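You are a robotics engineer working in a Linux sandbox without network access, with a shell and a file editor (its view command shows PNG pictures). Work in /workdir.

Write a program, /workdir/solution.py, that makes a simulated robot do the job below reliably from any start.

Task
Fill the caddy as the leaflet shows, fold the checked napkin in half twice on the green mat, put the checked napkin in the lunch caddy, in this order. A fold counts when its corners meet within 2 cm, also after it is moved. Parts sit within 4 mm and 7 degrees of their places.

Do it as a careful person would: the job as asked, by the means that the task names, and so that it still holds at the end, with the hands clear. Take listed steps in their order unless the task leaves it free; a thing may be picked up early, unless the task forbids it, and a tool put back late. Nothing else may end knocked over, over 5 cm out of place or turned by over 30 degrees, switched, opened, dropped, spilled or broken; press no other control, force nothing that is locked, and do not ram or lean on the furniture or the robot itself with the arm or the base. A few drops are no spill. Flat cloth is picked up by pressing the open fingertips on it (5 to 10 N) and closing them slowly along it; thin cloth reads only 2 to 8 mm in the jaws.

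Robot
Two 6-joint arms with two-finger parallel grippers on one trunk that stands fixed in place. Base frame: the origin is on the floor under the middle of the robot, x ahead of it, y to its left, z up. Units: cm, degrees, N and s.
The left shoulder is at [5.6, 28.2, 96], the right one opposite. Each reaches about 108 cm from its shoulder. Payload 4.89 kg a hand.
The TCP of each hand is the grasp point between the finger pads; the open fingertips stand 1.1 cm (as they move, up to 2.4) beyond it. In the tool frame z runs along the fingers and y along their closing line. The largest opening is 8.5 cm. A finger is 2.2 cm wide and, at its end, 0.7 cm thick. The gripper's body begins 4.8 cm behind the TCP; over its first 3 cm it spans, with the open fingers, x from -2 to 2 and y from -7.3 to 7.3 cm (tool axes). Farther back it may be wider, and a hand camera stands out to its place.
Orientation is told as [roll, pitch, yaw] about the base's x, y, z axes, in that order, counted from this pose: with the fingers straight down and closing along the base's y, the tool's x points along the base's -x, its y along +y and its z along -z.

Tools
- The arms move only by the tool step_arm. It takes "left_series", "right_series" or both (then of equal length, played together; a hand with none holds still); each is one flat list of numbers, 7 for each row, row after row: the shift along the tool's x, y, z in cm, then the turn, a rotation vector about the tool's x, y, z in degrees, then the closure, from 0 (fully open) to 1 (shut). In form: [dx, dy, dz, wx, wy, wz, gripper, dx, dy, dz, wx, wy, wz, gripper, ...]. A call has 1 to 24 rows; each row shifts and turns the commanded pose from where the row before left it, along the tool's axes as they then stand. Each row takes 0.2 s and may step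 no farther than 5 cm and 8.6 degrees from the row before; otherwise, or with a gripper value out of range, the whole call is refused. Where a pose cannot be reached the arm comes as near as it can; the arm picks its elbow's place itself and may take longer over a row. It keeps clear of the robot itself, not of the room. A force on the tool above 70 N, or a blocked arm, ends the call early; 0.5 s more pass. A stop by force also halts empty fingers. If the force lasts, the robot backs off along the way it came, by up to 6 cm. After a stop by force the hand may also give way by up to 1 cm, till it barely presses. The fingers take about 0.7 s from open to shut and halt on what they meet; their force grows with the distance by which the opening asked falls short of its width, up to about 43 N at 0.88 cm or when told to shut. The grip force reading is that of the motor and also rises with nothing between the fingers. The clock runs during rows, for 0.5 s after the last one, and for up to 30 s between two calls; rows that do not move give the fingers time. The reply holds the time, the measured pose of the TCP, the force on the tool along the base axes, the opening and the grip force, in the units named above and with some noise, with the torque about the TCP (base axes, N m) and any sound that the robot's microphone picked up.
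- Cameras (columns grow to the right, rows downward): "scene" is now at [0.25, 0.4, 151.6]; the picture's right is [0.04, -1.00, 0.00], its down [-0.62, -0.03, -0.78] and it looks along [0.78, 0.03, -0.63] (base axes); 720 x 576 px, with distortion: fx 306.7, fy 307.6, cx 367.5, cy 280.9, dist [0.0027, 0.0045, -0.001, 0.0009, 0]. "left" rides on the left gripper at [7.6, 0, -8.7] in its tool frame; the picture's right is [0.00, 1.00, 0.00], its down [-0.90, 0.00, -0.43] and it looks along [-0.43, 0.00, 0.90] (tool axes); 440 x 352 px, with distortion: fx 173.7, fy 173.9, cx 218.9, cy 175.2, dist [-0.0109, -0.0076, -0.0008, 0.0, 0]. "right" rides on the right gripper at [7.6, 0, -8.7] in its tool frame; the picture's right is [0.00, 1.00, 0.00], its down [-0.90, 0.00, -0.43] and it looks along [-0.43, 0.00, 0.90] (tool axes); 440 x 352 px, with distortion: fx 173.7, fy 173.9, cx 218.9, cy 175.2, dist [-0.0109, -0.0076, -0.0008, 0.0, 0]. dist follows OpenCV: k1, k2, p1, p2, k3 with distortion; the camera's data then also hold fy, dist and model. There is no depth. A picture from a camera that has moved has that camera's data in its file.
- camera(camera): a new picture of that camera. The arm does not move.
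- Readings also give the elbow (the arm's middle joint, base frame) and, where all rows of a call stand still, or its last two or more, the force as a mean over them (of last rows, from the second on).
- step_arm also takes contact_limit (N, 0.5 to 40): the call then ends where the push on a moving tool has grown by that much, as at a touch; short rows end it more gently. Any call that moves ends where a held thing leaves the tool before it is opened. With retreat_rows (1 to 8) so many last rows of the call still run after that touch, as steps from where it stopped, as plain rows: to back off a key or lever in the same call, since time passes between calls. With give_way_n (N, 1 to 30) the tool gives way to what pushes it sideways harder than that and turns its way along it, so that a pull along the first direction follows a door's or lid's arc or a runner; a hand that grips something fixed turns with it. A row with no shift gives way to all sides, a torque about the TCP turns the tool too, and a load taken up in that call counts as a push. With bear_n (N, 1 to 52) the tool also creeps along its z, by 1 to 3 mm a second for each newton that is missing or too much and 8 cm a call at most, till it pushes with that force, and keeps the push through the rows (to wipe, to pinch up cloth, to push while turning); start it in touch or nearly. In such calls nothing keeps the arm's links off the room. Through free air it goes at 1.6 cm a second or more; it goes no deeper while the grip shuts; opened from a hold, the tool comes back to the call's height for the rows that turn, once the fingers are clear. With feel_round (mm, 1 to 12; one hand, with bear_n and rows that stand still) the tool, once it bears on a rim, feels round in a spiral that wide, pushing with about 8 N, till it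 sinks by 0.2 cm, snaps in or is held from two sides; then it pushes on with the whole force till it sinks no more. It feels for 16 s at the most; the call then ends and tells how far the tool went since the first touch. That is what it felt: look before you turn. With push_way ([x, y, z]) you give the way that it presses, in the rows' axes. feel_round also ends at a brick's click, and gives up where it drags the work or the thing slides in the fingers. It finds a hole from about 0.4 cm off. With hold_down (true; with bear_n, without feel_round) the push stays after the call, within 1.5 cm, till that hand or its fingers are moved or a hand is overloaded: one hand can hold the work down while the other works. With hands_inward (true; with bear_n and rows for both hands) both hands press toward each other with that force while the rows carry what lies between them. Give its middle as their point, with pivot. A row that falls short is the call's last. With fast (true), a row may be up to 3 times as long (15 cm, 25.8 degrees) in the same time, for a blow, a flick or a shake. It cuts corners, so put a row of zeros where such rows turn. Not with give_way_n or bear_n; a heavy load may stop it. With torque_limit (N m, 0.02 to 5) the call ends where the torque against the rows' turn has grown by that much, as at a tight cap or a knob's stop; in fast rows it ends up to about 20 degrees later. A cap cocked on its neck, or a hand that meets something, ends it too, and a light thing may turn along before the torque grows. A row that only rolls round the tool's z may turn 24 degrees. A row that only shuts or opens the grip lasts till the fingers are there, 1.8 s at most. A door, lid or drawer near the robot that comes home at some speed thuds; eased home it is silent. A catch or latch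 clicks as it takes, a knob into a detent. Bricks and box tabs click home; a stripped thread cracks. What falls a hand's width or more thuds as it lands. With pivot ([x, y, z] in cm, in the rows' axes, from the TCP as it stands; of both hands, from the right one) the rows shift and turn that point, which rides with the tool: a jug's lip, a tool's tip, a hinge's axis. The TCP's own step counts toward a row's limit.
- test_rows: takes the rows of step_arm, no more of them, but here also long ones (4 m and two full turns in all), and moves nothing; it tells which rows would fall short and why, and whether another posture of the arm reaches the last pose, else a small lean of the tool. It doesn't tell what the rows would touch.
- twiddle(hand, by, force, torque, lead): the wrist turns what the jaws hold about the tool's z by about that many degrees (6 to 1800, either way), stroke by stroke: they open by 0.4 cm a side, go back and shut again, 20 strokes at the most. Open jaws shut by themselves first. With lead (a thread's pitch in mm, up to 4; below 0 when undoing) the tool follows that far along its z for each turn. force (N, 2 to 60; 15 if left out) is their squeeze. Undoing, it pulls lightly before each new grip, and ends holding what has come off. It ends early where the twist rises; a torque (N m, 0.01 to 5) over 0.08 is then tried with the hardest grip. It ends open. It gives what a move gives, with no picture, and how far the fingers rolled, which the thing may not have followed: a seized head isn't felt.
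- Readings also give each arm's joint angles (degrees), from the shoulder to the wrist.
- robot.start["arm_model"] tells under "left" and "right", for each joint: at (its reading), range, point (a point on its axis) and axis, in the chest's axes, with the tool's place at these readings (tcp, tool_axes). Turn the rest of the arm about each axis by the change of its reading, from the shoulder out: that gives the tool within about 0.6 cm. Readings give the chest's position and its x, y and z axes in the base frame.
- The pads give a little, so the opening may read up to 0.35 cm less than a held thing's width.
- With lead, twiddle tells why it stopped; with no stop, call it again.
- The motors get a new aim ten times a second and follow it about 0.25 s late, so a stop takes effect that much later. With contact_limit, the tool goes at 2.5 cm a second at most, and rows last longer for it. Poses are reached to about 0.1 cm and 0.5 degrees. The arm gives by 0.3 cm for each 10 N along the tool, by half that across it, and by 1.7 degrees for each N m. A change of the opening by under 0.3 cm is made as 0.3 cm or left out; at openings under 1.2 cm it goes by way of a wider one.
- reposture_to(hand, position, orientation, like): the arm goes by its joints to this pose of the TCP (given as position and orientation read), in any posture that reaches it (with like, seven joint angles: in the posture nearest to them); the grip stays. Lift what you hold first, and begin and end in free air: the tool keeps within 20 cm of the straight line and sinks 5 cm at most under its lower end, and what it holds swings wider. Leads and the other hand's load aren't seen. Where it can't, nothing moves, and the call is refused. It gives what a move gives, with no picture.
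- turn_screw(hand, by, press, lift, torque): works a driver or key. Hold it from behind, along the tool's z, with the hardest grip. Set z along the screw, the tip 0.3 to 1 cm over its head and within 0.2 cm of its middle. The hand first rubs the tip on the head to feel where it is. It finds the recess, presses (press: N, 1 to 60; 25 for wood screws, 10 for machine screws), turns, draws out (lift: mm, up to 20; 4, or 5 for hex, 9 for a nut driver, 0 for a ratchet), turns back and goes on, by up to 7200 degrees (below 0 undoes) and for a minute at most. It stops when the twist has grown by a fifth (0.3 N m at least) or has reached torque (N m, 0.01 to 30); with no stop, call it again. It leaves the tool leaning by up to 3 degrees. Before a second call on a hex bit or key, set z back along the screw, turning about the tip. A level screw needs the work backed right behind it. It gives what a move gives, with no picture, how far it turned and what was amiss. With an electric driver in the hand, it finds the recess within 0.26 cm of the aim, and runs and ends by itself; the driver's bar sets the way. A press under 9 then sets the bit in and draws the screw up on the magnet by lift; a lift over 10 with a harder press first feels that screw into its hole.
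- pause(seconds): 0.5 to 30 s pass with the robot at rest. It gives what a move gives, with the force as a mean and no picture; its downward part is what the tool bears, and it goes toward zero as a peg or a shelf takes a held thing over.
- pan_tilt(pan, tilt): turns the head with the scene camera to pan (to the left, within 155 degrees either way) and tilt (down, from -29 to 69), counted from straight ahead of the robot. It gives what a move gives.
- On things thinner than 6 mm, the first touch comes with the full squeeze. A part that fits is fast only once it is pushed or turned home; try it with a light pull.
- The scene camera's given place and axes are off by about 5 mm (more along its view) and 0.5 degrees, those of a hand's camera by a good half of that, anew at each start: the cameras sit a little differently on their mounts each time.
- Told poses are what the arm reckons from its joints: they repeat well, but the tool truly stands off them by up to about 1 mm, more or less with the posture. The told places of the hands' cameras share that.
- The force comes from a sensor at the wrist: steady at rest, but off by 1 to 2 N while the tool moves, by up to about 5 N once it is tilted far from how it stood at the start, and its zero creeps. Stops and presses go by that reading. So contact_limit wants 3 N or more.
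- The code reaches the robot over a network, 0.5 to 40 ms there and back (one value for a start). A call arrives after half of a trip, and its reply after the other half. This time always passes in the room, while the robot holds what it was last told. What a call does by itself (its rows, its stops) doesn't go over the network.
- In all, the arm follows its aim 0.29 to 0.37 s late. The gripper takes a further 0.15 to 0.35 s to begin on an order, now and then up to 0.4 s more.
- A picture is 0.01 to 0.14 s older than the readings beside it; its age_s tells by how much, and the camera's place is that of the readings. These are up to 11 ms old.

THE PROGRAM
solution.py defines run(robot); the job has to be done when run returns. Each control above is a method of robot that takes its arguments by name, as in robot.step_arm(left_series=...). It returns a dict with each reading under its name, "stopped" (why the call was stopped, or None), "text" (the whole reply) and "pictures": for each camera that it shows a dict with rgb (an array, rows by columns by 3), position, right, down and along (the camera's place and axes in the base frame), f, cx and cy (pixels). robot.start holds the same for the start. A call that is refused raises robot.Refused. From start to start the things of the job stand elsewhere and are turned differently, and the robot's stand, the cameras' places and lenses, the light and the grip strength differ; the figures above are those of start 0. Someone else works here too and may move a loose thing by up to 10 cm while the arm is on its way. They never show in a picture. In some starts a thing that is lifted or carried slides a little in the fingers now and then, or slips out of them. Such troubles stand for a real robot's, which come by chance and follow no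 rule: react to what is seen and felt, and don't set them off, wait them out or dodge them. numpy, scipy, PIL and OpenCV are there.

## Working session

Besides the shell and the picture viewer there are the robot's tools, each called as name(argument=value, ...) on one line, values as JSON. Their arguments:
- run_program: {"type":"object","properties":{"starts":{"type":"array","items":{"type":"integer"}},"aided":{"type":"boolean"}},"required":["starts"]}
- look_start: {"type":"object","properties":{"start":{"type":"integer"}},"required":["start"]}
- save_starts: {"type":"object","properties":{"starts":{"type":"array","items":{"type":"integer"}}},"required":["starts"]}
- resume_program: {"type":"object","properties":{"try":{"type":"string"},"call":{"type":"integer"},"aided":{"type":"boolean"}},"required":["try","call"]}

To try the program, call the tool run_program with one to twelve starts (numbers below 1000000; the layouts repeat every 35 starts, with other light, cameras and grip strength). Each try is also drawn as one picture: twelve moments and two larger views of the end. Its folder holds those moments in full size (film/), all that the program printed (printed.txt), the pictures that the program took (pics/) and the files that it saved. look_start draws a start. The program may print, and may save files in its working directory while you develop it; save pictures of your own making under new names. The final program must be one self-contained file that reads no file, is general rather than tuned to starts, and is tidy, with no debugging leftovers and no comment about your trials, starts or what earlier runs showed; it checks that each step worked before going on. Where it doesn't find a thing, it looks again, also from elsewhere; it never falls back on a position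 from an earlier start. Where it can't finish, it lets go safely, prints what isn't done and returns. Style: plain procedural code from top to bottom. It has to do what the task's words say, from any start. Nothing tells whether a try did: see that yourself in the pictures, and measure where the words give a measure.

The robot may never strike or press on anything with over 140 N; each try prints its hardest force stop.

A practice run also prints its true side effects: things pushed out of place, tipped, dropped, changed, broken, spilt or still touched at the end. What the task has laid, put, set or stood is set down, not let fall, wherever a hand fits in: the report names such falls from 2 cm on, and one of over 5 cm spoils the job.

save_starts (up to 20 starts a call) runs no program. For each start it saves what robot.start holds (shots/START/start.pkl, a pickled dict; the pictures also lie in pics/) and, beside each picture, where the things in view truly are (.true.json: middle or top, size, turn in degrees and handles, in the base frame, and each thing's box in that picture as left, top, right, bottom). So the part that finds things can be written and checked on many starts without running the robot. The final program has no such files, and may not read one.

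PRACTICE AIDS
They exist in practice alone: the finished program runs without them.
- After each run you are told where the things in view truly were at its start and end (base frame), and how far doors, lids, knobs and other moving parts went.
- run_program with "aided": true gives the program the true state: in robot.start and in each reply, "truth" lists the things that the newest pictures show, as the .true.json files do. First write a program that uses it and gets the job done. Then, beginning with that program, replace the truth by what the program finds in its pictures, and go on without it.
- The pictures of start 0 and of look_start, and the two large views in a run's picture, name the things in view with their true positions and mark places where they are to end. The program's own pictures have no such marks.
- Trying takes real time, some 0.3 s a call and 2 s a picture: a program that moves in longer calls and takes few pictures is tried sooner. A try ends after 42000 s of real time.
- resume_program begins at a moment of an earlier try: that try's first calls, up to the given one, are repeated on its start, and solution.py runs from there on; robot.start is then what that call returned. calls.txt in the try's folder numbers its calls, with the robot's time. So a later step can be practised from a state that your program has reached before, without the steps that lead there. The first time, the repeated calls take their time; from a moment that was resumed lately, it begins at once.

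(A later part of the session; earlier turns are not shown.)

run_program(starts=[2019,2020,2021,2022,2023,2024,2025,2026,2027,2028,2029,2030])

```text
start 2019: the program ran to its end; ended at 549 s after 280 calls; force stops 0; side effects: none; picture: runs/050_start2019/film.png
truly, at the start (base frame, cm): salt shaker middle [74.7, 0.3, 77.3], turned -90.0 degrees; pepper shaker middle [93.6, -1.2, 77.3], turned -89.0 degrees; dill shaker middle [82.0, 5.9, 77.3], turned -95.0 degrees; match safe middle [76.0, -45.0, 77.8], turned -90.0 degrees; oil bottle middle [89.0, -36.5, 78.8], turned -61.0 degrees; enamel cup middle [74.2, 10.4, 76.5], turned -73.0 degrees; enamel cup middle [83.1, -0.7, 76.5], turned -103.0 degrees; enamel cup middle [74.7, -38.0, 76.5], turned -90.0 degrees; enamel cup middle [82.7, -43.5, 76.5], turned -90.0 degrees; checked napkin middle [97.0, 24.0, 74.0], its own corners [[82.0, 38.9, 74.2], [82.0, 9.0, 74.0], [112.0, 9.0, 74.0], [112.0, 39.0, 74.0]], 100% lying open; green mat top [107.5, -6.5, 74.0], turned -90.0 degrees; lunch caddy top [79.2, -18.0, 74.6], turned -90.0 degrees; lunch caddy middle [85.5, -18.0, 76.0], turned -90.0 degrees
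truly, at the end (base frame, cm): salt shaker middle [93.5, -9.9, 77.9], turned -89.0 degrees; pepper shaker middle [93.6, -15.2, 77.9], turned -99.0 degrees; dill shaker middle [93.4, -20.6, 77.9], turned -95.0 degrees; match safe middle [93.4, -26.1, 78.4], turned -90.0 degrees; oil bottle middle [99.4, -25.3, 79.4], turned -61.0 degrees; enamel cup middle [99.4, -10.5, 77.1], turned -71.0 degrees; enamel cup middle [99.5, -17.9, 81.2], turned -163.0 degrees; enamel cup middle [99.5, -10.6, 81.2], turned -45.0 degrees; enamel cup middle [99.5, -18.0, 77.1], turned -91.0 degrees; checked napkin middle [78.0, -17.6, 75.0], its own corners [[71.3, -10.7, 74.6], [71.9, -11.1, 74.7], [71.7, -10.4, 74.7], [71.4, -10.4, 74.6]], 25% lying open; green mat top [107.5, -6.5, 74.0], turned -90.0 degrees; lunch caddy top [79.2, -18.0, 74.6], turned -90.0 degrees; lunch caddy middle [85.5, -18.0, 76.0], turned -90.0 degrees; nylon washer middle [99.0, 47.0, 76.9], turned 180.0 degrees; wing nut middle [99.0, 42.0, 76.9], turned -10.0 degrees; axle spacer middle [99.0, 52.0, 76.7], turned -180.0 degrees
Done.

start 2020: the program ran to its end; ended at 661 s after 349 calls; force stops 0; side effects: none; picture: runs/050_start2020/film.png
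truly, at the start (base frame, cm): salt shaker middle [68.5, 3.6, 77.3], turned -71.0 degrees; pepper shaker middle [85.5, 3.0, 77.3], turned -87.0 degrees; dill shaker middle [79.4, 11.0, 77.3], turned -104.0 degrees; match safe middle [67.4, -38.4, 77.8], turned -122.0 degrees; oil bottle middle [78.5, -32.4, 78.8], turned -100.0 degrees; enamel cup middle [69.4, 11.9, 76.5], turned -101.0 degrees; enamel cup middle [78.0, 4.0, 76.5], turned -97.0 degrees; enamel cup middle [70.1, -30.4, 76.5], turned -79.0 degrees; enamel cup middle [79.9, -39.3, 76.5], turned -92.0 degrees; checked napkin middle [92.0, 28.9, 74.0], its own corners [[77.0, 43.8, 74.2], [77.0, 14.0, 74.0], [107.0, 13.9, 74.0], [107.0, 44.0, 74.0]], 100% lying open; green mat top [102.5, -1.5, 74.0], turned -90.0 degrees; lunch caddy top [74.2, -13.0, 74.6], turned -90.0 degrees; lunch caddy middle [80.5, -13.0, 76.0], turned -90.0 degrees
truly, at the end (base frame, cm): salt shaker middle [88.5, -4.8, 77.9], turned -70.0 degrees; pepper shaker middle [88.4, -10.2, 77.9], turned -116.0 degrees; dill shaker middle [88.5, -15.7, 77.9], turned -103.0 degrees; match safe middle [88.4, -21.1, 78.4], turned -133.0 degrees; oil bottle middle [94.5, -20.5, 79.4], turned -100.0 degrees; enamel cup middle [94.6, -5.7, 77.1], turned -99.0 degrees; enamel cup middle [94.5, -5.6, 81.2], turned -132.0 degrees; enamel cup middle [94.5, -13.0, 77.1], turned -114.0 degrees; enamel cup middle [94.5, -13.1, 81.2], turned -112.0 degrees; checked napkin middle [73.3, -12.3, 75.0], its own corners [[66.6, -5.2, 74.7], [67.1, -5.4, 74.7], [68.1, -4.7, 75.2], [66.7, -5.1, 74.6]], 26% lying open; green mat top [102.5, -1.5, 74.0], turned -90.0 degrees; lunch caddy top [74.2, -13.0, 74.6], turned -90.0 degrees; lunch caddy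 middle [80.5, -13.0, 76.0], turned -90.0 degrees; nylon washer middle [94.0, 52.0, 76.9], turned 180.0 degrees; wing nut middle [94.0, 47.0, 76.9], turned -10.0 degrees; axle spacer middle [94.0, 57.0, 76.7], turned 180.0 degrees
Done.

start 2021: the program ran to its end; ended at 626 s after 326 calls; force stops 0; side effects: none; picture: runs/050_start2021/film.png
truly, at the start (base frame, cm): salt shaker middle [66.9, 6.5, 77.3], turned -105.0 degrees; pepper shaker middle [90.9, 2.9, 77.3], turned -80.0 degrees; dill shaker middle [76.4, 9.5, 77.3], turned -83.0 degrees; match safe middle [71.0, -40.0, 77.8], turned -90.0 degrees; oil bottle middle [81.7, -30.2, 78.8], turned -102.0 degrees; enamel cup middle [67.9, 15.4, 76.5], turned -57.0 degrees; enamel cup middle [77.7, 3.3, 76.5], turned -90.0 degrees; enamel cup middle [71.1, -32.7, 76.5], turned -77.0 degrees; enamel cup middle [80.6, -37.8, 76.5], turned -114.0 degrees; checked napkin middle [92.0, 28.9, 74.0], its own corners [[77.0, 43.8, 74.2], [77.0, 14.0, 74.0], [107.0, 13.9, 74.0], [107.0, 44.0, 74.0]], 100% lying open; green mat top [102.5, -1.5, 74.0], turned -90.0 degrees; lunch caddy top [74.2, -13.0, 74.6], turned -90.0 degrees; lunch caddy middle [80.5, -13.0, 76.0], turned -90.0 degrees; wing nut middle [94.0, 47.0, 76.9], turned -10.0 degrees
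truly, at the end (base frame, cm): salt shaker middle [88.5, -4.9, 77.9], turned -105.0 degrees; pepper shaker middle [88.4, -10.3, 77.9], turned -59.0 degrees; dill shaker middle [88.4, -15.6, 77.9], turned -82.0 degrees; match safe middle [88.5, -21.1, 78.4], turned -91.0 degrees; oil bottle middle [94.4, -20.5, 79.4], turned -102.0 degrees; enamel cup middle [94.5, -5.7, 77.1], turned -58.0 degrees; enamel cup middle [94.6, -13.1, 81.2], turned -116.0 degrees; enamel cup middle [94.6, -5.6, 81.2], turned -22.0 degrees; enamel cup middle [94.5, -13.0, 77.1], turned -137.0 degrees; checked napkin middle [73.8, -12.3, 75.0], its own corners [[66.7, -5.3, 74.6], [67.8, -6.2, 74.7], [67.5, -5.5, 74.7], [66.9, -5.2, 74.6]], 24% lying open; green mat top [102.5, -1.5, 74.0], turned -90.0 degrees; lunch caddy top [74.2, -13.0, 74.6], turned -90.0 degrees; lunch caddy middle [80.5, -13.0, 76.0], turned -90.0 degrees; nylon washer middle [94.0, 52.0, 76.9], turned 180.0 degrees; wing nut middle [94.0, 47.0, 76.9], turned -10.0 degrees; axle spacer middle [94.0, 57.0, 76.7], turned 180.0 degrees
Done.

start 2022: the program ran to its end; ended at 668 s after 356 calls; force stops 0; side effects: none; picture: runs/050_start2022/film.png
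truly, at the start (base frame, cm): salt shaker middle [70.4, 6.7, 77.3], turned -86.0 degrees; pepper shaker middle [89.4, 2.9, 77.3], turned -88.0 degrees; dill shaker middle [77.8, 10.6, 77.3], turned -85.0 degrees; match safe middle [69.0, -39.3, 77.8], turned -110.0 degrees; oil bottle middle [77.3, -29.5, 78.8], turned -96.0 degrees; enamel cup middle [71.1, 14.9, 76.5], turned -78.0 degrees; enamel cup middle [78.1, 3.4, 76.5], turned -90.0 degrees; enamel cup middle [66.9, -30.2, 76.5], turned -81.0 degrees; enamel cup middle [77.6, -39.8, 76.5], turned -101.0 degrees; checked napkin middle [92.0, 28.9, 74.0], its own corners [[77.0, 43.8, 74.2], [77.0, 14.0, 74.0], [107.0, 13.9, 74.0], [107.0, 44.0, 74.0]], 100% lying open; green mat top [102.5, -1.5, 74.0], turned -90.0 degrees; lunch caddy top [74.2, -13.0, 74.6], turned -90.0 degrees; lunch caddy middle [80.5, -13.0, 76.0], turned -90.0 degrees
truly, at the end (base frame, cm): salt shaker middle [88.5, -4.9, 77.9], turned -87.0 degrees; pepper shaker middle [88.5, -10.3, 77.9], turned -146.0 degrees; dill shaker middle [88.4, -15.6, 77.9], turned -86.0 degrees; match safe middle [88.5, -21.0, 78.4], turned -112.0 degrees; oil bottle middle [94.5, -20.5, 79.4], turned -116.0 degrees; enamel cup middle [94.6, -13.1, 77.1], turned -77.0 degrees; enamel cup middle [94.5, -5.6, 81.2], turned -19.0 degrees; enamel cup middle [94.6, -13.0, 81.2], turned 168.0 degrees; enamel cup middle [94.5, -5.6, 77.1], turned -119.0 degrees; checked napkin middle [73.5, -12.4, 75.0], its own corners [[66.9, -5.5, 74.6], [67.0, -6.0, 74.7], [67.1, -5.2, 74.9], [67.1, -5.3, 74.6]], 24% lying open; green mat top [102.5, -1.5, 74.0], turned -90.0 degrees; lunch caddy top [74.2, -13.0, 74.6], turned -90.0 degrees; lunch caddy middle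 [80.5, -13.0, 76.0], turned -90.0 degrees; nylon washer middle [94.0, 52.0, 76.9], turned 180.0 degrees; wing nut middle [94.0, 47.0, 76.9], turned -10.0 degrees; axle spacer middle [94.0, 57.0, 76.7], turned 180.0 degrees
Done.

start 2023: the program ran to its end; ended at 543 s after 295 calls; force stops 0; side effects: none; picture: runs/050_start2023/film.png
truly, at the start (base frame, cm): salt shaker middle [68.3, -0.3, 77.3], turned -82.0 degrees; pepper shaker middle [86.6, -1.8, 77.3], turned -89.0 degrees; dill shaker middle [80.1, 6.2, 77.3], turned -74.0 degrees; match safe middle [70.9, -44.3, 77.8], turned -77.0 degrees; oil bottle middle [82.0, -34.1, 78.8], turned -117.0 degrees; enamel cup middle [68.6, 9.0, 76.5], turned -72.0 degrees; enamel cup middle [80.1, -1.4, 76.5], turned -84.0 degrees; enamel cup middle [70.7, -35.1, 76.5], turned -99.0 degrees; enamel cup middle [83.3, -42.1, 76.5], turned -124.0 degrees; checked napkin middle [92.0, 23.9, 74.0], its own corners [[77.0, 38.8, 74.2], [77.0, 9.0, 74.0], [107.0, 8.9, 74.0], [107.0, 39.0, 74.0]], 100% lying open; green mat top [102.5, -6.5, 74.0], turned -90.0 degrees; lunch caddy top [74.2, -18.0, 74.6], turned -90.0 degrees; lunch caddy middle [80.5, -18.0, 76.0], turned -90.0 degrees
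truly, at the end (base frame, cm): salt shaker middle [88.4, -9.8, 77.9], turned -84.0 degrees; pepper shaker middle [88.4, -15.3, 77.9], turned -118.0 degrees; dill shaker middle [88.4, -20.6, 77.9], turned -36.0 degrees; match safe middle [88.4, -26.1, 78.4], turned -77.0 degrees; oil bottle middle [94.6, -25.5, 79.4], turned -146.0 degrees; enamel cup middle [94.5, -10.6, 77.1], turned -52.0 degrees; enamel cup middle [94.6, -18.0, 81.2], turned -81.0 degrees; enamel cup middle [94.4, -10.6, 81.2], turned -143.0 degrees; enamel cup middle [94.5, -17.9, 77.1], turned -159.0 degrees; checked napkin middle [73.4, -17.4, 75.0], its own corners [[66.6, -10.9, 74.6], [66.9, -10.6, 74.8], [66.9, -10.0, 74.8], [66.8, -10.5, 74.6]], 24% lying open; green mat top [102.5, -6.5, 74.0], turned -90.0 degrees; lunch caddy top [74.2, -18.0, 74.6], turned -90.0 degrees; lunch caddy middle [80.5, -18.0, 76.0], turned -90.0 degrees; nylon washer middle [94.0, 47.0, 76.9], turned 180.0 degrees; wing nut middle [94.0, 42.0, 76.9], turned -10.0 degrees; axle spacer middle [94.0, 52.0, 76.7], turned 180.0 degrees
Done.

start 2024: the program ran to its end; ended at 541 s after 282 calls; force stops 0; side effects: none; picture: runs/050_start2024/film.png
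truly, at the start (base frame, cm): salt shaker middle [68.7, 3.3, 77.3], turned -84.0 degrees; pepper shaker middle [90.3, 4.9, 77.3], turned -98.0 degrees; dill shaker middle [82.2, 11.3, 77.3], turned -81.0 degrees; match safe middle [71.0, -39.5, 77.8], turned -79.0 degrees; oil bottle middle [77.6, -28.2, 78.8], turned -84.0 degrees; enamel cup middle [71.1, 11.5, 76.5], turned -86.0 degrees; enamel cup middle [77.7, 4.1, 76.5], turned -96.0 degrees; enamel cup middle [69.3, -29.2, 76.5], turned -81.0 degrees; enamel cup middle [79.6, -35.8, 76.5], turned -75.0 degrees; checked napkin middle [92.0, 28.9, 74.0], its own corners [[77.0, 43.8, 74.2], [77.0, 14.0, 74.0], [107.0, 13.9, 74.0], [107.0, 44.0, 74.0]], 100% lying open; green mat top [102.5, -1.5, 74.0], turned -90.0 degrees; lunch caddy top [74.2, -13.0, 74.6], turned -90.0 degrees; lunch caddy middle [80.5, -13.0, 76.0], turned -90.0 degrees
truly, at the end (base frame, cm): salt shaker middle [88.4, -4.9, 77.9], turned -87.0 degrees; pepper shaker middle [88.5, -10.4, 77.9], turned -99.0 degrees; dill shaker middle [88.4, -15.6, 77.9], turned -81.0 degrees; match safe middle [88.5, -21.0, 78.4], turned -79.0 degrees; oil bottle middle [94.5, -20.5, 79.4], turned -135.0 degrees; enamel cup middle [94.5, -5.7, 77.1], turned -106.0 degrees; enamel cup middle [94.5, -13.0, 77.1], turned -136.0 degrees; enamel cup middle [94.5, -13.1, 81.2], turned -106.0 degrees; enamel cup middle [94.5, -5.6, 81.2], turned -117.0 degrees; checked napkin middle [73.1, -12.5, 74.9], its own corners [[66.2, -6.1, 74.7], [66.6, -6.5, 74.8], [66.9, -5.6, 75.5], [66.1, -5.8, 74.6]], 25% lying open; green mat top [102.5, -1.5, 74.0], turned -90.0 degrees; lunch caddy top [74.2, -13.0, 74.6], turned -90.0 degrees; lunch caddy middle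 [80.5, -13.0, 76.0], turned -90.0 degrees; nylon washer middle [94.0, 52.0, 76.9], turned 180.0 degrees; wing nut middle [94.0, 47.0, 76.9], turned -10.0 degrees; axle spacer middle [94.0, 57.0, 76.7], turned 180.0 degrees
Done.

start 2025: the program ran to its end; ended at 580 s after 306 calls; force stops 0; side effects: none; picture: runs/050_start2025/film.png
truly, at the start (base frame, cm): salt shaker middle [67.0, 3.9, 77.3], turned -99.0 degrees; pepper shaker middle [86.0, 3.8, 77.3], turned -122.0 degrees; dill shaker middle [79.2, 9.8, 77.3], turned -93.0 degrees; match safe middle [72.5, -37.1, 77.8], turned -68.0 degrees; oil bottle middle [80.3, -30.6, 78.8], turned -82.0 degrees; enamel cup middle [71.5, 11.4, 76.5], turned -95.0 degrees; enamel cup middle [78.3, 3.1, 76.5], turned -99.0 degrees; enamel cup middle [66.8, -29.5, 76.5], turned -89.0 degrees; enamel cup middle [79.1, -40.0, 76.5], turned -89.0 degrees; checked napkin middle [92.0, 28.9, 74.0], its own corners [[77.0, 43.8, 74.2], [77.0, 14.0, 74.0], [107.0, 13.9, 74.0], [107.0, 44.0, 74.0]], 100% lying open; green mat top [102.5, -1.5, 74.0], turned -90.0 degrees; lunch caddy top [74.2, -13.0, 74.6], turned -90.0 degrees; lunch caddy middle [80.5, -13.0, 76.0], turned -90.0 degrees
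truly, at the end (base frame, cm): salt shaker middle [88.5, -4.9, 77.9], turned -99.0 degrees; pepper shaker middle [88.5, -10.2, 77.9], turned -116.0 degrees; dill shaker middle [88.5, -15.7, 77.9], turned -53.0 degrees; match safe middle [88.4, -21.0, 78.4], turned -68.0 degrees; oil bottle middle [94.5, -20.4, 79.4], turned -81.0 degrees; enamel cup middle [94.5, -5.7, 77.1], turned -99.0 degrees; enamel cup middle [94.6, -13.1, 81.2], turned -119.0 degrees; enamel cup middle [94.5, -5.7, 81.2], turned -19.0 degrees; enamel cup middle [94.5, -13.0, 77.1], turned -84.0 degrees; checked napkin middle [73.7, -12.1, 75.0], its own corners [[66.9, -5.5, 74.7], [67.3, -5.9, 74.7], [67.9, -5.1, 75.0], [67.1, -5.2, 74.6]], 25% lying open; green mat top [102.5, -1.5, 74.0], turned -90.0 degrees; lunch caddy top [74.2, -13.0, 74.6], turned -90.0 degrees; lunch caddy middle [80.5, -13.0, 76.0], turned -90.0 degrees; nylon washer middle [94.0, 52.0, 76.9], turned 180.0 degrees; wing nut middle [94.0, 47.0, 76.9], turned -10.0 degrees; axle spacer middle [94.0, 57.0, 76.7], turned 180.0 degrees
Done.

start 2026: the program ran to its end; ended at 611 s after 328 calls; force stops 0; side effects: none; picture: runs/050_start2026/film.png
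truly, at the start (base frame, cm): salt shaker middle [77.9, 1.6, 77.3], turned -102.0 degrees; pepper shaker middle [94.8, 0.2, 77.3], turned -88.0 degrees; dill shaker middle [83.3, 6.2, 77.3], turned -87.0 degrees; match safe middle [74.0, -44.7, 77.8], turned -74.0 degrees; oil bottle middle [86.7, -35.5, 78.8], turned -82.0 degrees; enamel cup middle [72.8, 9.9, 76.5], turned -89.0 degrees; enamel cup middle [86.4, -1.0, 76.5], turned -103.0 degrees; enamel cup middle [79.1, -35.6, 76.5], turned -109.0 degrees; enamel cup middle [88.1, -43.6, 76.5], turned -82.0 degrees; checked napkin middle [97.0, 23.9, 74.0], its own corners [[82.0, 38.8, 74.2], [82.0, 9.0, 74.0], [112.0, 8.9, 74.0], [112.0, 39.0, 74.0]], 100% lying open; green mat top [107.5, -6.5, 74.0], turned -90.0 degrees; lunch caddy top [79.2, -18.0, 74.6], turned -90.0 degrees; lunch caddy middle [85.5, -18.0, 76.0], turned -90.0 degrees
truly, at the end (base frame, cm): salt shaker middle [93.4, -9.9, 77.9], turned -104.0 degrees; pepper shaker middle [93.5, -15.2, 77.9], turned -87.0 degrees; dill shaker middle [93.5, -20.7, 77.9], turned -54.0 degrees; match safe middle [93.5, -26.1, 78.4], turned -74.0 degrees; oil bottle middle [99.5, -25.4, 79.4], turned -81.0 degrees; enamel cup middle [99.5, -10.6, 77.1], turned -89.0 degrees; enamel cup middle [99.5, -10.6, 81.2], turned -71.0 degrees; enamel cup middle [99.6, -18.0, 81.2], turned -149.0 degrees; enamel cup middle [99.5, -18.1, 77.1], turned -116.0 degrees; checked napkin middle [78.9, -17.7, 74.9], its own corners [[72.2, -10.7, 74.6], [72.1, -10.9, 74.6], [72.7, -10.3, 74.8], [72.6, -10.5, 74.6]], 25% lying open; green mat top [107.5, -6.5, 74.0], turned -90.0 degrees; lunch caddy top [79.2, -18.0, 74.6], turned -90.0 degrees; lunch caddy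 middle [85.5, -18.0, 76.0], turned -90.0 degrees; nylon washer middle [99.0, 47.0, 76.9], turned 180.0 degrees; wing nut middle [99.0, 42.0, 76.9], turned -10.0 degrees; axle spacer middle [99.0, 52.0, 76.7], turned 180.0 degrees
Done.

start 2027: the program ran to its end; ended at 565 s after 298 calls; force stops 0; side effects: none; picture: runs/050_start2027/film.png
truly, at the start (base frame, cm): salt shaker middle [76.6, -2.7, 77.3], turned -110.0 degrees; pepper shaker middle [95.1, -1.2, 77.3], turned -91.0 degrees; dill shaker middle [83.7, 4.9, 77.3], turned -86.0 degrees; match safe middle [75.5, -44.4, 77.8], turned -71.0 degrees; oil bottle middle [85.3, -35.4, 78.8], turned -119.0 degrees; enamel cup middle [76.1, 7.8, 76.5], turned -76.0 degrees; enamel cup middle [85.9, -1.3, 76.5], turned -94.0 degrees; enamel cup middle [77.2, -34.8, 76.5], turned -73.0 degrees; enamel cup middle [87.3, -42.8, 76.5], turned -83.0 degrees; checked napkin middle [97.0, 23.9, 74.0], its own corners [[82.0, 38.8, 74.2], [82.0, 9.0, 74.0], [112.0, 8.9, 74.0], [112.0, 39.0, 74.0]], 100% lying open; green mat top [107.5, -6.5, 74.0], turned -90.0 degrees; lunch caddy top [79.2, -18.0, 74.6], turned -90.0 degrees
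truly, at the end (base frame, cm): salt shaker middle [93.5, -9.9, 77.9], turned -164.0 degrees; pepper shaker middle [93.5, -15.3, 77.9], turned -86.0 degrees; dill shaker middle [93.5, -20.6, 77.9], turned -86.0 degrees; match safe middle [93.4, -26.1, 78.4], turned -71.0 degrees; oil bottle middle [99.5, -25.4, 79.4], turned -118.0 degrees; enamel cup middle [99.5, -10.7, 77.1], turned -75.0 degrees; enamel cup middle [99.6, -18.0, 81.2], turned -114.0 degrees; enamel cup middle [99.5, -10.6, 81.2], turned -8.0 degrees; enamel cup middle [99.6, -18.1, 77.1], turned -133.0 degrees; checked napkin middle [78.6, -17.7, 75.0], its own corners [[72.0, -10.5, 74.6], [72.4, -10.7, 74.7], [73.1, -9.7, 74.7], [72.1, -10.4, 74.6]], 25% lying open; green mat top [107.5, -6.5, 74.0], turned -90.0 degrees; lunch caddy top [79.2, -18.0, 74.6], turned -90.0 degrees; lunch caddy middle [85.5, -18.0, 76.0], turned -90.0 degrees; nylon washer middle [99.0, 47.0, 76.9], turned 180.0 degrees; wing nut middle [99.0, 42.0, 76.9], turned -10.0 degrees; axle spacer middle [99.0, 52.0, 76.7], turned 180.0 degrees
Done.

start 2028: the program ran to its end; ended at 672 s after 359 calls; force stops 0; side effects: none; picture: runs/050_start2028/film.png
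truly, at the start (base frame, cm): salt shaker middle [69.7, 1.2, 77.3], turned -80.0 degrees; pepper shaker middle [87.8, -0.7, 77.3], turned -90.0 degrees; dill shaker middle [78.5, 5.7, 77.3], turned -90.0 degrees; match safe middle [68.9, -44.5, 77.8], turned -93.0 degrees; oil bottle middle [84.1, -35.8, 78.8], turned -80.0 degrees; enamel cup middle [69.8, 9.4, 76.5], turned -92.0 degrees; enamel cup middle [79.6, -1.1, 76.5], turned -102.0 degrees; enamel cup middle [72.1, -37.9, 76.5], turned -87.0 degrees; enamel cup middle [80.9, -43.1, 76.5], turned -80.0 degrees; checked napkin middle [92.0, 23.9, 74.0], its own corners [[77.0, 38.8, 74.2], [77.0, 9.0, 74.0], [107.0, 8.9, 74.0], [107.0, 39.0, 74.0]], 100% lying open; green mat top [102.5, -6.5, 74.0], turned -90.0 degrees; lunch caddy top [74.2, -18.0, 74.6], turned -90.0 degrees; lunch caddy middle [80.5, -18.0, 76.0], turned -90.0 degrees
truly, at the end (base frame, cm): salt shaker middle [87.2, -8.1, 77.9], turned -67.0 degrees; pepper shaker middle [71.7, -20.4, 76.2], turned 109.0 degrees; dill shaker middle [78.5, 5.7, 77.3], turned -90.0 degrees; match safe middle [68.9, -44.5, 77.8], turned -93.0 degrees; oil bottle middle [96.9, -21.6, 79.4], turned -69.0 degrees; enamel cup middle [95.2, -14.6, 77.1], turned -39.0 degrees; enamel cup middle [93.4, -8.9, 81.5], turned -140.0 degrees; enamel cup middle [95.2, -14.6, 81.2], turned 6.0 degrees; enamel cup middle [93.2, -7.5, 77.7], turned -73.0 degrees; checked napkin middle [92.0, 23.9, 74.0], its own corners [[77.0, 38.8, 74.2], [77.0, 9.0, 74.0], [107.0, 8.9, 74.0], [107.0, 39.0, 74.0]], 100% lying open; lunch caddy top [75.3, -19.5, 74.6], turned -76.0 degrees; lunch caddy middle [81.4, -18.0, 76.0], turned -76.0 degrees
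Not done: filling the caddy, folding the napkin, putting the napkin in the caddy.

start 2029: the program ran to its end; ended at 540 s after 282 calls; force stops 0; side effects: none; picture: runs/050_start2029/film.png
truly, at the start (base frame, cm): salt shaker middle [70.5, 6.4, 77.3], turned -105.0 degrees; pepper shaker middle [88.6, 2.3, 77.3], turned -78.0 degrees; dill shaker middle [82.0, 11.1, 77.3], turned -93.0 degrees; match safe middle [71.8, -39.7, 77.8], turned -98.0 degrees; oil bottle middle [81.3, -32.2, 78.8], turned -116.0 degrees; enamel cup middle [68.8, 15.2, 76.5], turned -85.0 degrees; enamel cup middle [77.8, 4.2, 76.5], turned -95.0 degrees; enamel cup middle [69.7, -32.7, 76.5], turned -77.0 degrees; enamel cup middle [81.1, -39.9, 76.5], turned -91.0 degrees; checked napkin middle [92.0, 28.9, 74.0], its own corners [[77.0, 43.8, 74.2], [77.0, 14.0, 74.0], [107.0, 13.9, 74.0], [107.0, 44.0, 74.0]], 100% lying open; green mat top [102.5, -1.5, 74.0], turned -90.0 degrees; lunch caddy top [74.2, -13.0, 74.6], turned -90.0 degrees; wing nut middle [94.0, 47.0, 76.9], turned -10.0 degrees; lunch caddy middle [80.5, -13.0, 76.0], turned -90.0 degrees; crank handle middle [99.0, 46.9, 77.5], turned 180.0 degrees; nylon washer middle [94.0, 52.0, 76.9], turned 180.0 degrees
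truly, at the end (base frame, cm): salt shaker middle [88.5, -4.9, 77.9], turned -105.0 degrees; pepper shaker middle [88.4, -10.3, 77.9], turned -143.0 degrees; dill shaker middle [88.4, -15.6, 77.9], turned -94.0 degrees; match safe middle [88.5, -21.0, 78.4], turned -99.0 degrees; oil bottle middle [94.6, -20.4, 79.4], turned -116.0 degrees; enamel cup middle [94.4, -5.7, 77.1], turned -69.0 degrees; enamel cup middle [94.5, -13.0, 81.2], turned -160.0 degrees; enamel cup middle [94.5, -5.6, 81.2], turned -42.0 degrees; enamel cup middle [94.5, -13.0, 77.1], turned -121.0 degrees; checked napkin middle [73.1, -12.2, 74.9], its own corners [[66.5, -5.7, 74.7], [67.3, -5.7, 75.1], [67.5, -4.9, 75.0], [66.3, -5.6, 74.6]], 25% lying open; green mat top [102.5, -1.5, 74.0], turned -90.0 degrees; lunch caddy top [74.2, -13.0, 74.6], turned -90.0 degrees; lunch caddy middle [80.5, -13.0, 76.0], turned -90.0 degrees; nylon washer middle [94.0, 52.0, 76.9], turned 180.0 degrees; wing nut middle [94.0, 47.0, 76.9], turned -10.0 degrees; axle spacer middle [94.0, 57.0, 76.7], turned 180.0 degrees
Done.

start 2030: the program ran to its end; ended at 533 s after 279 calls; force stops 0; side effects: none; picture: runs/050_start2030/film.png
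truly, at the start (base frame, cm): salt shaker middle [66.1, 3.3, 77.3], turned -88.0 degrees; pepper shaker middle [88.8, 4.0, 77.3], turned -79.0 degrees; dill shaker middle [79.5, 11.4, 77.3], turned -102.0 degrees; match safe middle [69.6, -37.5, 77.8], turned -98.0 degrees; oil bottle middle [78.8, -32.0, 78.8], turned -109.0 degrees; enamel cup middle [69.9, 12.7, 76.5], turned -92.0 degrees; enamel cup middle [75.6, 3.9, 76.5], turned -85.0 degrees; enamel cup middle [70.4, -30.5, 76.5], turned -74.0 degrees; enamel cup middle [80.6, -39.9, 76.5], turned -93.0 degrees; checked napkin middle [92.0, 28.9, 74.0], its own corners [[77.0, 43.8, 74.2], [77.0, 14.0, 74.0], [107.0, 13.9, 74.0], [107.0, 44.0, 74.0]], 100% lying open; green mat top [102.5, -1.5, 74.0], turned -90.0 degrees; lunch caddy top [74.2, -13.0, 74.6], turned -90.0 degrees; lunch caddy middle [80.5, -13.0, 76.0], turned -90.0 degrees; wing nut middle [94.0, 47.0, 76.9], turned -10.0 degrees
truly, at the end (base frame, cm): salt shaker middle [88.5, -4.9, 77.9], turned -119.0 degrees; pepper shaker middle [88.4, -10.3, 77.9], turned -83.0 degrees; dill shaker middle [88.5, -15.6, 77.9], turned -103.0 degrees; match safe middle [88.4, -21.2, 78.4], turned -98.0 degrees; oil bottle middle [94.5, -20.5, 79.4], turned -108.0 degrees; enamel cup middle [94.5, -5.6, 77.1], turned -91.0 degrees; enamel cup middle [94.4, -5.6, 81.2], turned -125.0 degrees; enamel cup middle [94.5, -13.0, 81.2], turned -82.0 degrees; enamel cup middle [94.4, -13.0, 77.1], turned -133.0 degrees; checked napkin middle [73.3, -12.0, 74.9], its own corners [[67.6, -5.3, 75.1], [67.5, -5.1, 75.2], [67.5, -4.6, 75.5], [67.7, -5.1, 75.0]], 23% lying open; green mat top [102.5, -1.5, 74.0], turned -90.0 degrees; lunch caddy top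 [74.2, -13.0, 74.6], turned -90.0 degrees; lunch caddy middle [80.5, -13.0, 76.0], turned -90.0 degrees; nylon washer middle [94.0, 52.0, 76.9], turned 180.0 degrees; wing nut middle [94.0, 47.0, 76.9], turned -10.0 degrees; axle spacer middle [94.0, 57.0, 76.7], turned 180.0 degrees
Done.
```

```bash
cd /workdir; ls runs/049_start2010; for d in runs/049_*; do echo $d $(wc -l < $d/calls.txt) "printed:" $(cat $d/printed.txt | head -3); done; head -30 runs/049_start2010/calls.txt | cut -c1-200
```

```text
calls.txt
film
film.png
pics
printed.txt
solution.py
runs/049_start2007 285 printed: Done.
runs/049_start2008 289 printed: Done.
runs/049_start2009 297 printed: Done.
runs/049_start2010 333 printed: Done.
runs/049_start2011 294 printed: Done.
runs/049_start2012 291 printed: Done.
runs/049_start2013 310 printed: Done.
runs/049_start2014 281 printed: Done.
runs/049_start2015 280 printed: Done.
runs/049_start2016 302 printed: Done.
runs/049_start2017 317 printed: Done.
runs/049_start2018 306 printed: Done.
1 2.1 s step_arm
2 4.4 s step_arm
3 4.4 s camera
4 6.0 s step_arm
5 6.0 s camera
6 8.1 s step_arm
7 8.1 s camera
8 11.0 s step_arm
9 11.0 s camera
10 14.0 s step_arm
11 14.1 s camera
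12 17.1 s step_arm
13 17.1 s camera
14 20.4 s step_arm
15 20.5 s camera
16 23.7 s step_arm
17 23.7 s camera
18 31.2 s step_arm
19 31.2 s camera
20 36.6 s step_arm
21 36.6 s camera
22 39.0 s step_arm
23 40.5 s step_arm
24 43.0 s pause
25 44.1 s step_arm
26 46.4 s step_arm
27 46.4 s camera
28 48.9 s step_arm
29 48.9 s camera
30 52.1 s step_arm
```

View /workdir/runs/050_start2028/film.png

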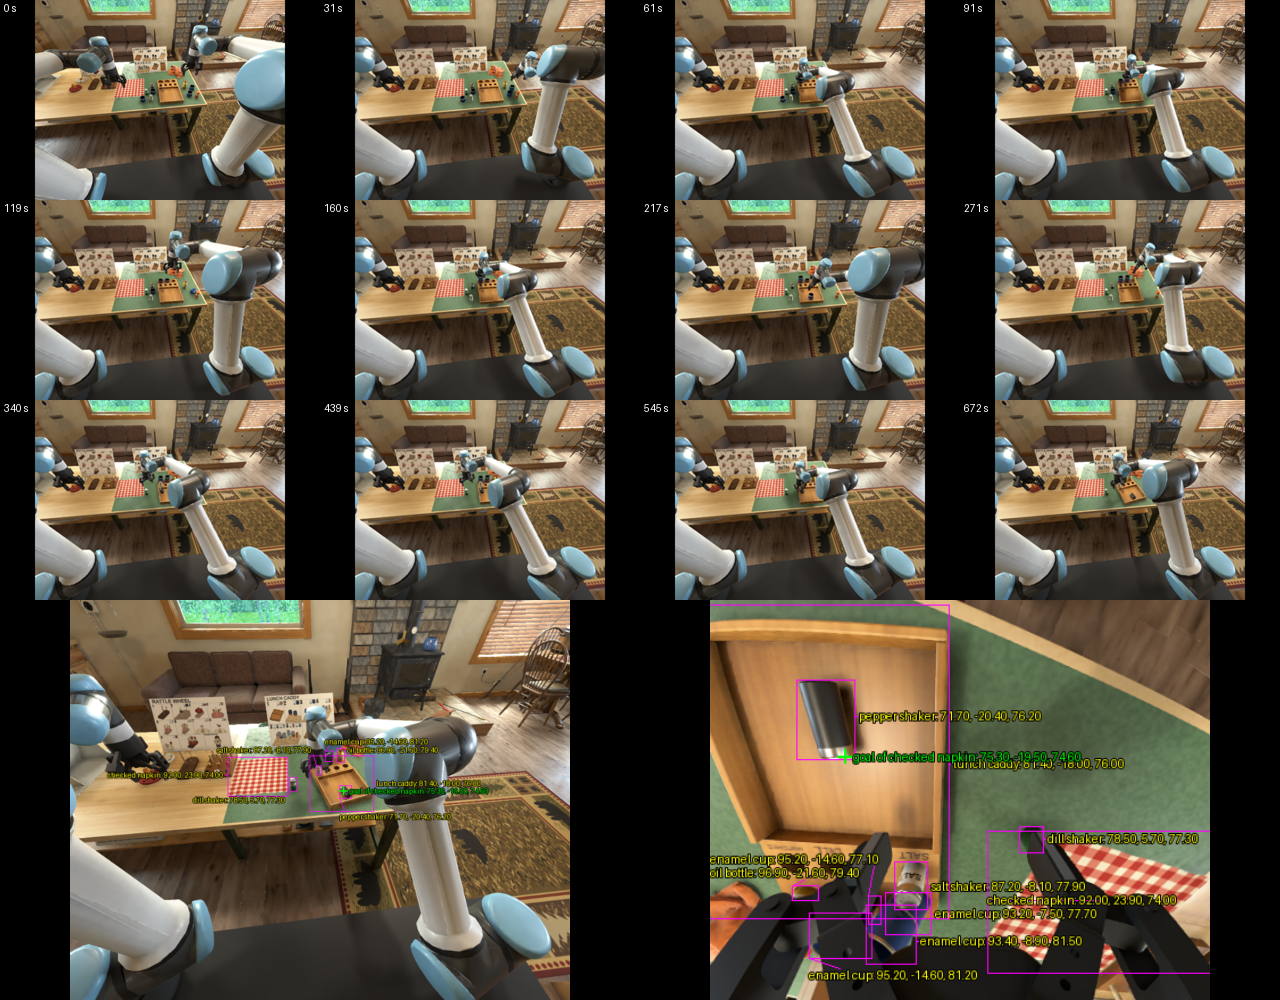

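```bash
cd /workdir; cat runs/050_start2028/calls.txt | awk '{printf "%s %s %s | ", $1,$2,$4} NR%10==0{print ""}'; echo; ls runs/050_start2028/pics | grep png | tr '\n' ' '; ls runs/050_start2028/film
```

```text
1 2.5 step_arm | 2 4.7 step_arm | 3 4.7 camera | 4 6.3 step_arm | 5 6.3 camera | 6 8.3 step_arm | 7 8.3 camera | 8 11.0 step_arm | 9 11.0 camera | 10 14.0 step_arm | 
11 14.0 camera | 12 16.9 step_arm | 13 16.9 camera | 14 20.2 step_arm | 15 20.2 camera | 16 23.3 step_arm | 17 23.3 camera | 18 31.4 step_arm | 19 31.4 camera | 20 36.5 step_arm | 
21 36.5 camera | 22 38.7 step_arm | 23 40.5 step_arm | 24 45.1 step_arm | 25 45.1 camera | 26 48.8 step_arm | 27 49.6 step_arm | 28 52.5 step_arm | 29 54.1 step_arm | 30 54.1 camera | 
31 56.3 step_arm | 32 57.1 step_arm | 33 60.6 step_arm | 34 61.6 step_arm | 35 63.6 step_arm | 36 65.0 step_arm | 37 65.0 camera | 38 68.0 step_arm | 39 68.0 camera | 40 71.9 step_arm | 
41 72.0 camera | 42 77.1 step_arm | 43 77.1 camera | 44 79.1 step_arm | 45 81.1 step_arm | 46 85.3 step_arm | 47 85.3 camera | 48 89.8 step_arm | 49 90.6 step_arm | 50 94.1 step_arm | 
51 95.1 step_arm | 52 97.1 step_arm | 53 98.5 step_arm | 54 98.5 camera | 55 101.4 step_arm | 56 101.4 camera | 57 104.5 step_arm | 58 104.5 camera | 59 109.6 step_arm | 60 109.6 camera | 
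61 111.8 step_arm | 62 113.5 step_arm | 63 116.0 pause | 64 116.8 step_arm | 65 119.2 step_arm | 66 119.2 camera | 67 121.5 step_arm | 68 121.5 camera | 69 124.7 step_arm | 70 124.7 camera | 
71 131.2 step_arm | 72 131.2 camera | 73 133.2 step_arm | 74 133.2 camera | 75 135.7 step_arm | 76 135.7 camera | 77 142.2 step_arm | 78 145.2 step_arm | 79 145.2 camera | 80 150.3 step_arm | 
81 150.3 camera | 82 152.5 step_arm | 83 154.4 step_arm | 84 157.4 step_arm | 85 157.4 camera | 86 160.4 step_arm | 87 162.8 step_arm | 88 163.8 step_arm | 89 165.4 step_arm | 90 166.9 step_arm | 
91 166.9 camera | 92 169.6 step_arm | 93 169.6 camera | 94 176.0 step_arm | 95 181.6 step_arm | 96 183.6 step_arm | 97 191.9 step_arm | 98 193.3 step_arm | 99 196.4 step_arm | 100 198.3 step_arm | 
101 199.5 step_arm | 102 201.5 step_arm | 103 204.0 pause | 104 206.2 step_arm | 105 206.2 camera | 106 208.6 step_arm | 107 208.6 camera | 108 211.7 step_arm | 109 211.7 camera | 110 216.9 step_arm | 
111 216.9 camera | 112 221.8 step_arm | 113 221.8 camera | 114 224.0 step_arm | 115 225.8 step_arm | 116 228.9 step_arm | 117 228.9 camera | 118 231.7 step_arm | 119 234.1 step_arm | 120 235.3 step_arm | 
121 236.9 step_arm | 122 239.3 step_arm | 123 239.3 camera | 124 242.2 step_arm | 125 242.2 camera | 126 244.7 step_arm | 127 244.7 camera | 128 249.8 step_arm | 129 249.9 camera | 130 252.0 step_arm | 
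131 253.5 step_arm | 132 255.7 step_arm | 133 255.7 camera | 134 258.5 step_arm | 135 259.3 step_arm | 136 262.9 step_arm | 137 264.1 step_arm | 138 265.9 step_arm | 139 267.9 step_arm | 140 267.9 camera | 
141 270.8 step_arm | 142 270.8 camera | 143 274.2 step_arm | 144 274.2 camera | 145 279.4 step_arm | 146 279.4 camera | 147 281.0 step_arm | 148 282.6 step_arm | 149 285.6 step_arm | 150 285.6 camera | 
151 288.9 step_arm | 152 292.4 step_arm | 153 293.6 step_arm | 154 295.6 step_arm | 155 297.0 step_arm | 156 297.0 camera | 157 299.7 step_arm | 158 299.8 camera | 159 302.0 step_arm | 160 302.0 camera | 
161 307.2 step_arm | 162 307.2 camera | 163 308.8 step_arm | 164 310.4 step_arm | 165 313.5 step_arm | 166 316.0 pause | 167 316.8 step_arm | 168 318.8 step_arm | 169 318.8 camera | 170 321.2 step_arm | 
171 321.2 camera | 172 324.3 step_arm | 173 324.3 camera | 174 327.6 step_arm | 175 327.6 camera | 176 329.7 step_arm | 177 329.7 camera | 178 332.3 step_arm | 179 332.3 camera | 180 339.7 pause | 
181 340.5 step_arm | 182 342.9 step_arm | 183 342.9 camera | 184 345.2 step_arm | 185 345.2 camera | 186 348.3 step_arm | 187 348.3 camera | 188 351.6 step_arm | 189 351.6 camera | 190 353.5 step_arm | 
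191 353.5 camera | 192 356.1 step_arm | 193 356.1 camera | 194 363.7 pause | 195 364.5 step_arm | 196 366.9 step_arm | 197 366.9 camera | 198 369.2 step_arm | 199 369.2 camera | 200 372.4 step_arm | 
201 372.4 camera | 202 375.8 step_arm | 203 375.8 camera | 204 377.8 step_arm | 205 377.8 camera | 206 378.7 step_arm | 207 381.1 step_arm | 208 381.1 camera | 209 389.3 pause | 210 391.7 step_arm | 
211 391.7 camera | 212 394.1 step_arm | 213 394.1 camera | 214 397.2 step_arm | 215 397.2 camera | 216 400.8 step_arm | 217 400.8 camera | 218 402.8 step_arm | 219 402.8 camera | 220 405.3 step_arm | 
221 405.3 camera | 222 413.8 pause | 223 414.6 step_arm | 224 417.0 step_arm | 225 417.0 camera | 226 419.4 step_arm | 227 419.4 camera | 228 422.6 step_arm | 229 422.6 camera | 230 426.0 step_arm | 
231 426.0 camera | 232 427.9 step_arm | 233 427.9 camera | 234 428.9 step_arm | 235 431.3 step_arm | 236 431.3 camera | 237 439.3 pause | 238 441.7 step_arm | 239 441.8 camera | 240 444.1 step_arm | 
241 444.1 camera | 242 447.2 step_arm | 243 447.2 camera | 244 450.8 step_arm | 245 450.8 camera | 246 452.7 step_arm | 247 452.7 camera | 248 455.3 step_arm | 249 455.3 camera | 250 463.8 pause | 
251 466.2 step_arm | 252 466.2 camera | 253 468.6 step_arm | 254 468.6 camera | 255 471.8 step_arm | 256 471.8 camera | 257 475.1 step_arm | 258 475.2 camera | 259 477.1 step_arm | 260 477.1 camera | 
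261 478.1 step_arm | 262 480.5 step_arm | 263 480.5 camera | 264 489.0 pause | 265 491.4 step_arm | 266 491.4 camera | 267 493.8 step_arm | 268 493.8 camera | 269 496.9 step_arm | 270 496.9 camera | 
271 500.5 step_arm | 272 500.5 camera | 273 502.4 step_arm | 274 502.4 camera | 275 503.4 step_arm | 276 505.8 step_arm | 277 505.8 camera | 278 514.5 pause | 279 516.9 step_arm | 280 516.9 camera | 
281 519.3 step_arm | 282 519.3 camera | 283 522.4 step_arm | 284 522.4 camera | 285 525.8 step_arm | 286 525.8 camera | 287 527.7 step_arm | 288 527.7 camera | 289 528.7 step_arm | 290 531.1 step_arm | 
291 531.1 camera | 292 539.2 step_arm | 293 544.9 step_arm | 294 550.5 step_arm | 295 556.6 step_arm | 296 559.7 step_arm | 297 560.9 step_arm | 298 563.1 step_arm | 299 565.6 pause | 300 567.2 step_arm | 
301 567.2 camera | 302 568.8 step_arm | 303 568.8 camera | 304 570.4 step_arm | 305 570.4 camera | 306 572.7 step_arm | 307 572.7 camera | 308 575.9 step_arm | 309 575.9 camera | 310 579.5 step_arm | 
311 579.5 camera | 312 581.5 step_arm | 313 581.5 camera | 314 582.4 step_arm | 315 584.8 step_arm | 316 584.9 camera | 317 592.1 step_arm | 318 597.7 step_arm | 319 599.6 step_arm | 320 602.5 step_arm | 
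321 603.5 step_arm | 322 604.9 step_arm | 323 607.5 pause | 324 609.3 step_arm | 325 609.3 camera | 326 611.6 step_arm | 327 611.6 camera | 328 614.8 step_arm | 329 614.8 camera | 330 618.2 step_arm | 
331 618.2 camera | 332 620.2 step_arm | 333 620.2 camera | 334 621.1 step_arm | 335 623.5 step_arm | 336 623.5 camera | 337 629.6 step_arm | 338 631.4 step_arm | 339 637.0 step_arm | 340 639.0 step_arm | 
341 644.7 step_arm | 342 647.8 step_arm | 343 649.6 step_arm | 344 650.9 step_arm | 345 653.0 step_arm | 346 655.6 pause | 347 657.4 step_arm | 348 657.4 camera | 349 659.7 step_arm | 350 659.7 camera | 
351 662.8 step_arm | 352 662.9 camera | 353 666.5 step_arm | 354 666.5 camera | 355 668.5 step_arm | 356 668.5 camera | 357 669.4 step_arm | 358 671.8 step_arm | 359 671.8 camera | 
000_left.png 000_right.png 000_scene.png 003_right.png 006_right.png 008_right.png 010_right.png 013_right.png 015_right.png 018_right.png 020_right.png 023_right.png 026_right.png 031_right.png 037_right.png 045_right.png 048_right.png 050_right.png 053_right.png 058_right.png 067_right.png 069_right.png 072_right.png 074_right.png 082_right.png 084_right.png 086_right.png 089_right.png 091_right.png 093_right.png 097_right.png 100_right.png 104_right.png 111_right.png 114_right.png 129_right.png 131_right.png 133_right.png 136_right.png 138_right.png 143_right.png 149_right.png 152_right.png 154_right.png 156_right.png 161_right.png 168_right.png 171_right.png 173_right.png 175_right.png 180_right.png 186_right.png 188_right.png 191_right.png 193_right.png 201_right.png 203_right.png 205_right.png 207_right.png 209_right.png 211_right.png 216_right.png 218_right.png 220_right.png 222_right.png 224_right.png 226_right.png 231_right.png 233_right.png 235_right.png 237_right.png 239_right.png 242_right.png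 246_right.png 248_right.png 250_right.png 252_right.png 254_right.png 256_right.png 261_right.png 263_right.png 265_right.png 267_right.png 269_right.png 272_right.png 276_right.png 278_right.png 280_right.png 282_right.png 284_right.png 286_right.png 290_right.png 292_right.png 294_right.png 296_right.png 298_right.png 301_right.png 305_right.png 307_right.png 309_right.png 311_right.png 313_right.png 316_right.png 320_right.png 322_right.png 324_right.png 326_right.png 328_right.png 331_right.png 342_right.png 344_right.png 346_right.png 348_right.png 351_right.png 353_right.png 355_right.png 358_right.png 368_right.png 370_right.png 372_right.png 374_right.png 376_right.png 379_right.png 392_right.png 394_right.png 396_right.png 398_right.png 400_right.png 403_right.png 00_0s.png
01_31s.png
02_61s.png
03_91s.png
04_119s.png
05_160s.png
06_217s.png
07_271s.png
08_340s.png
09_439s.png
10_545s.png
11_672s.png
```

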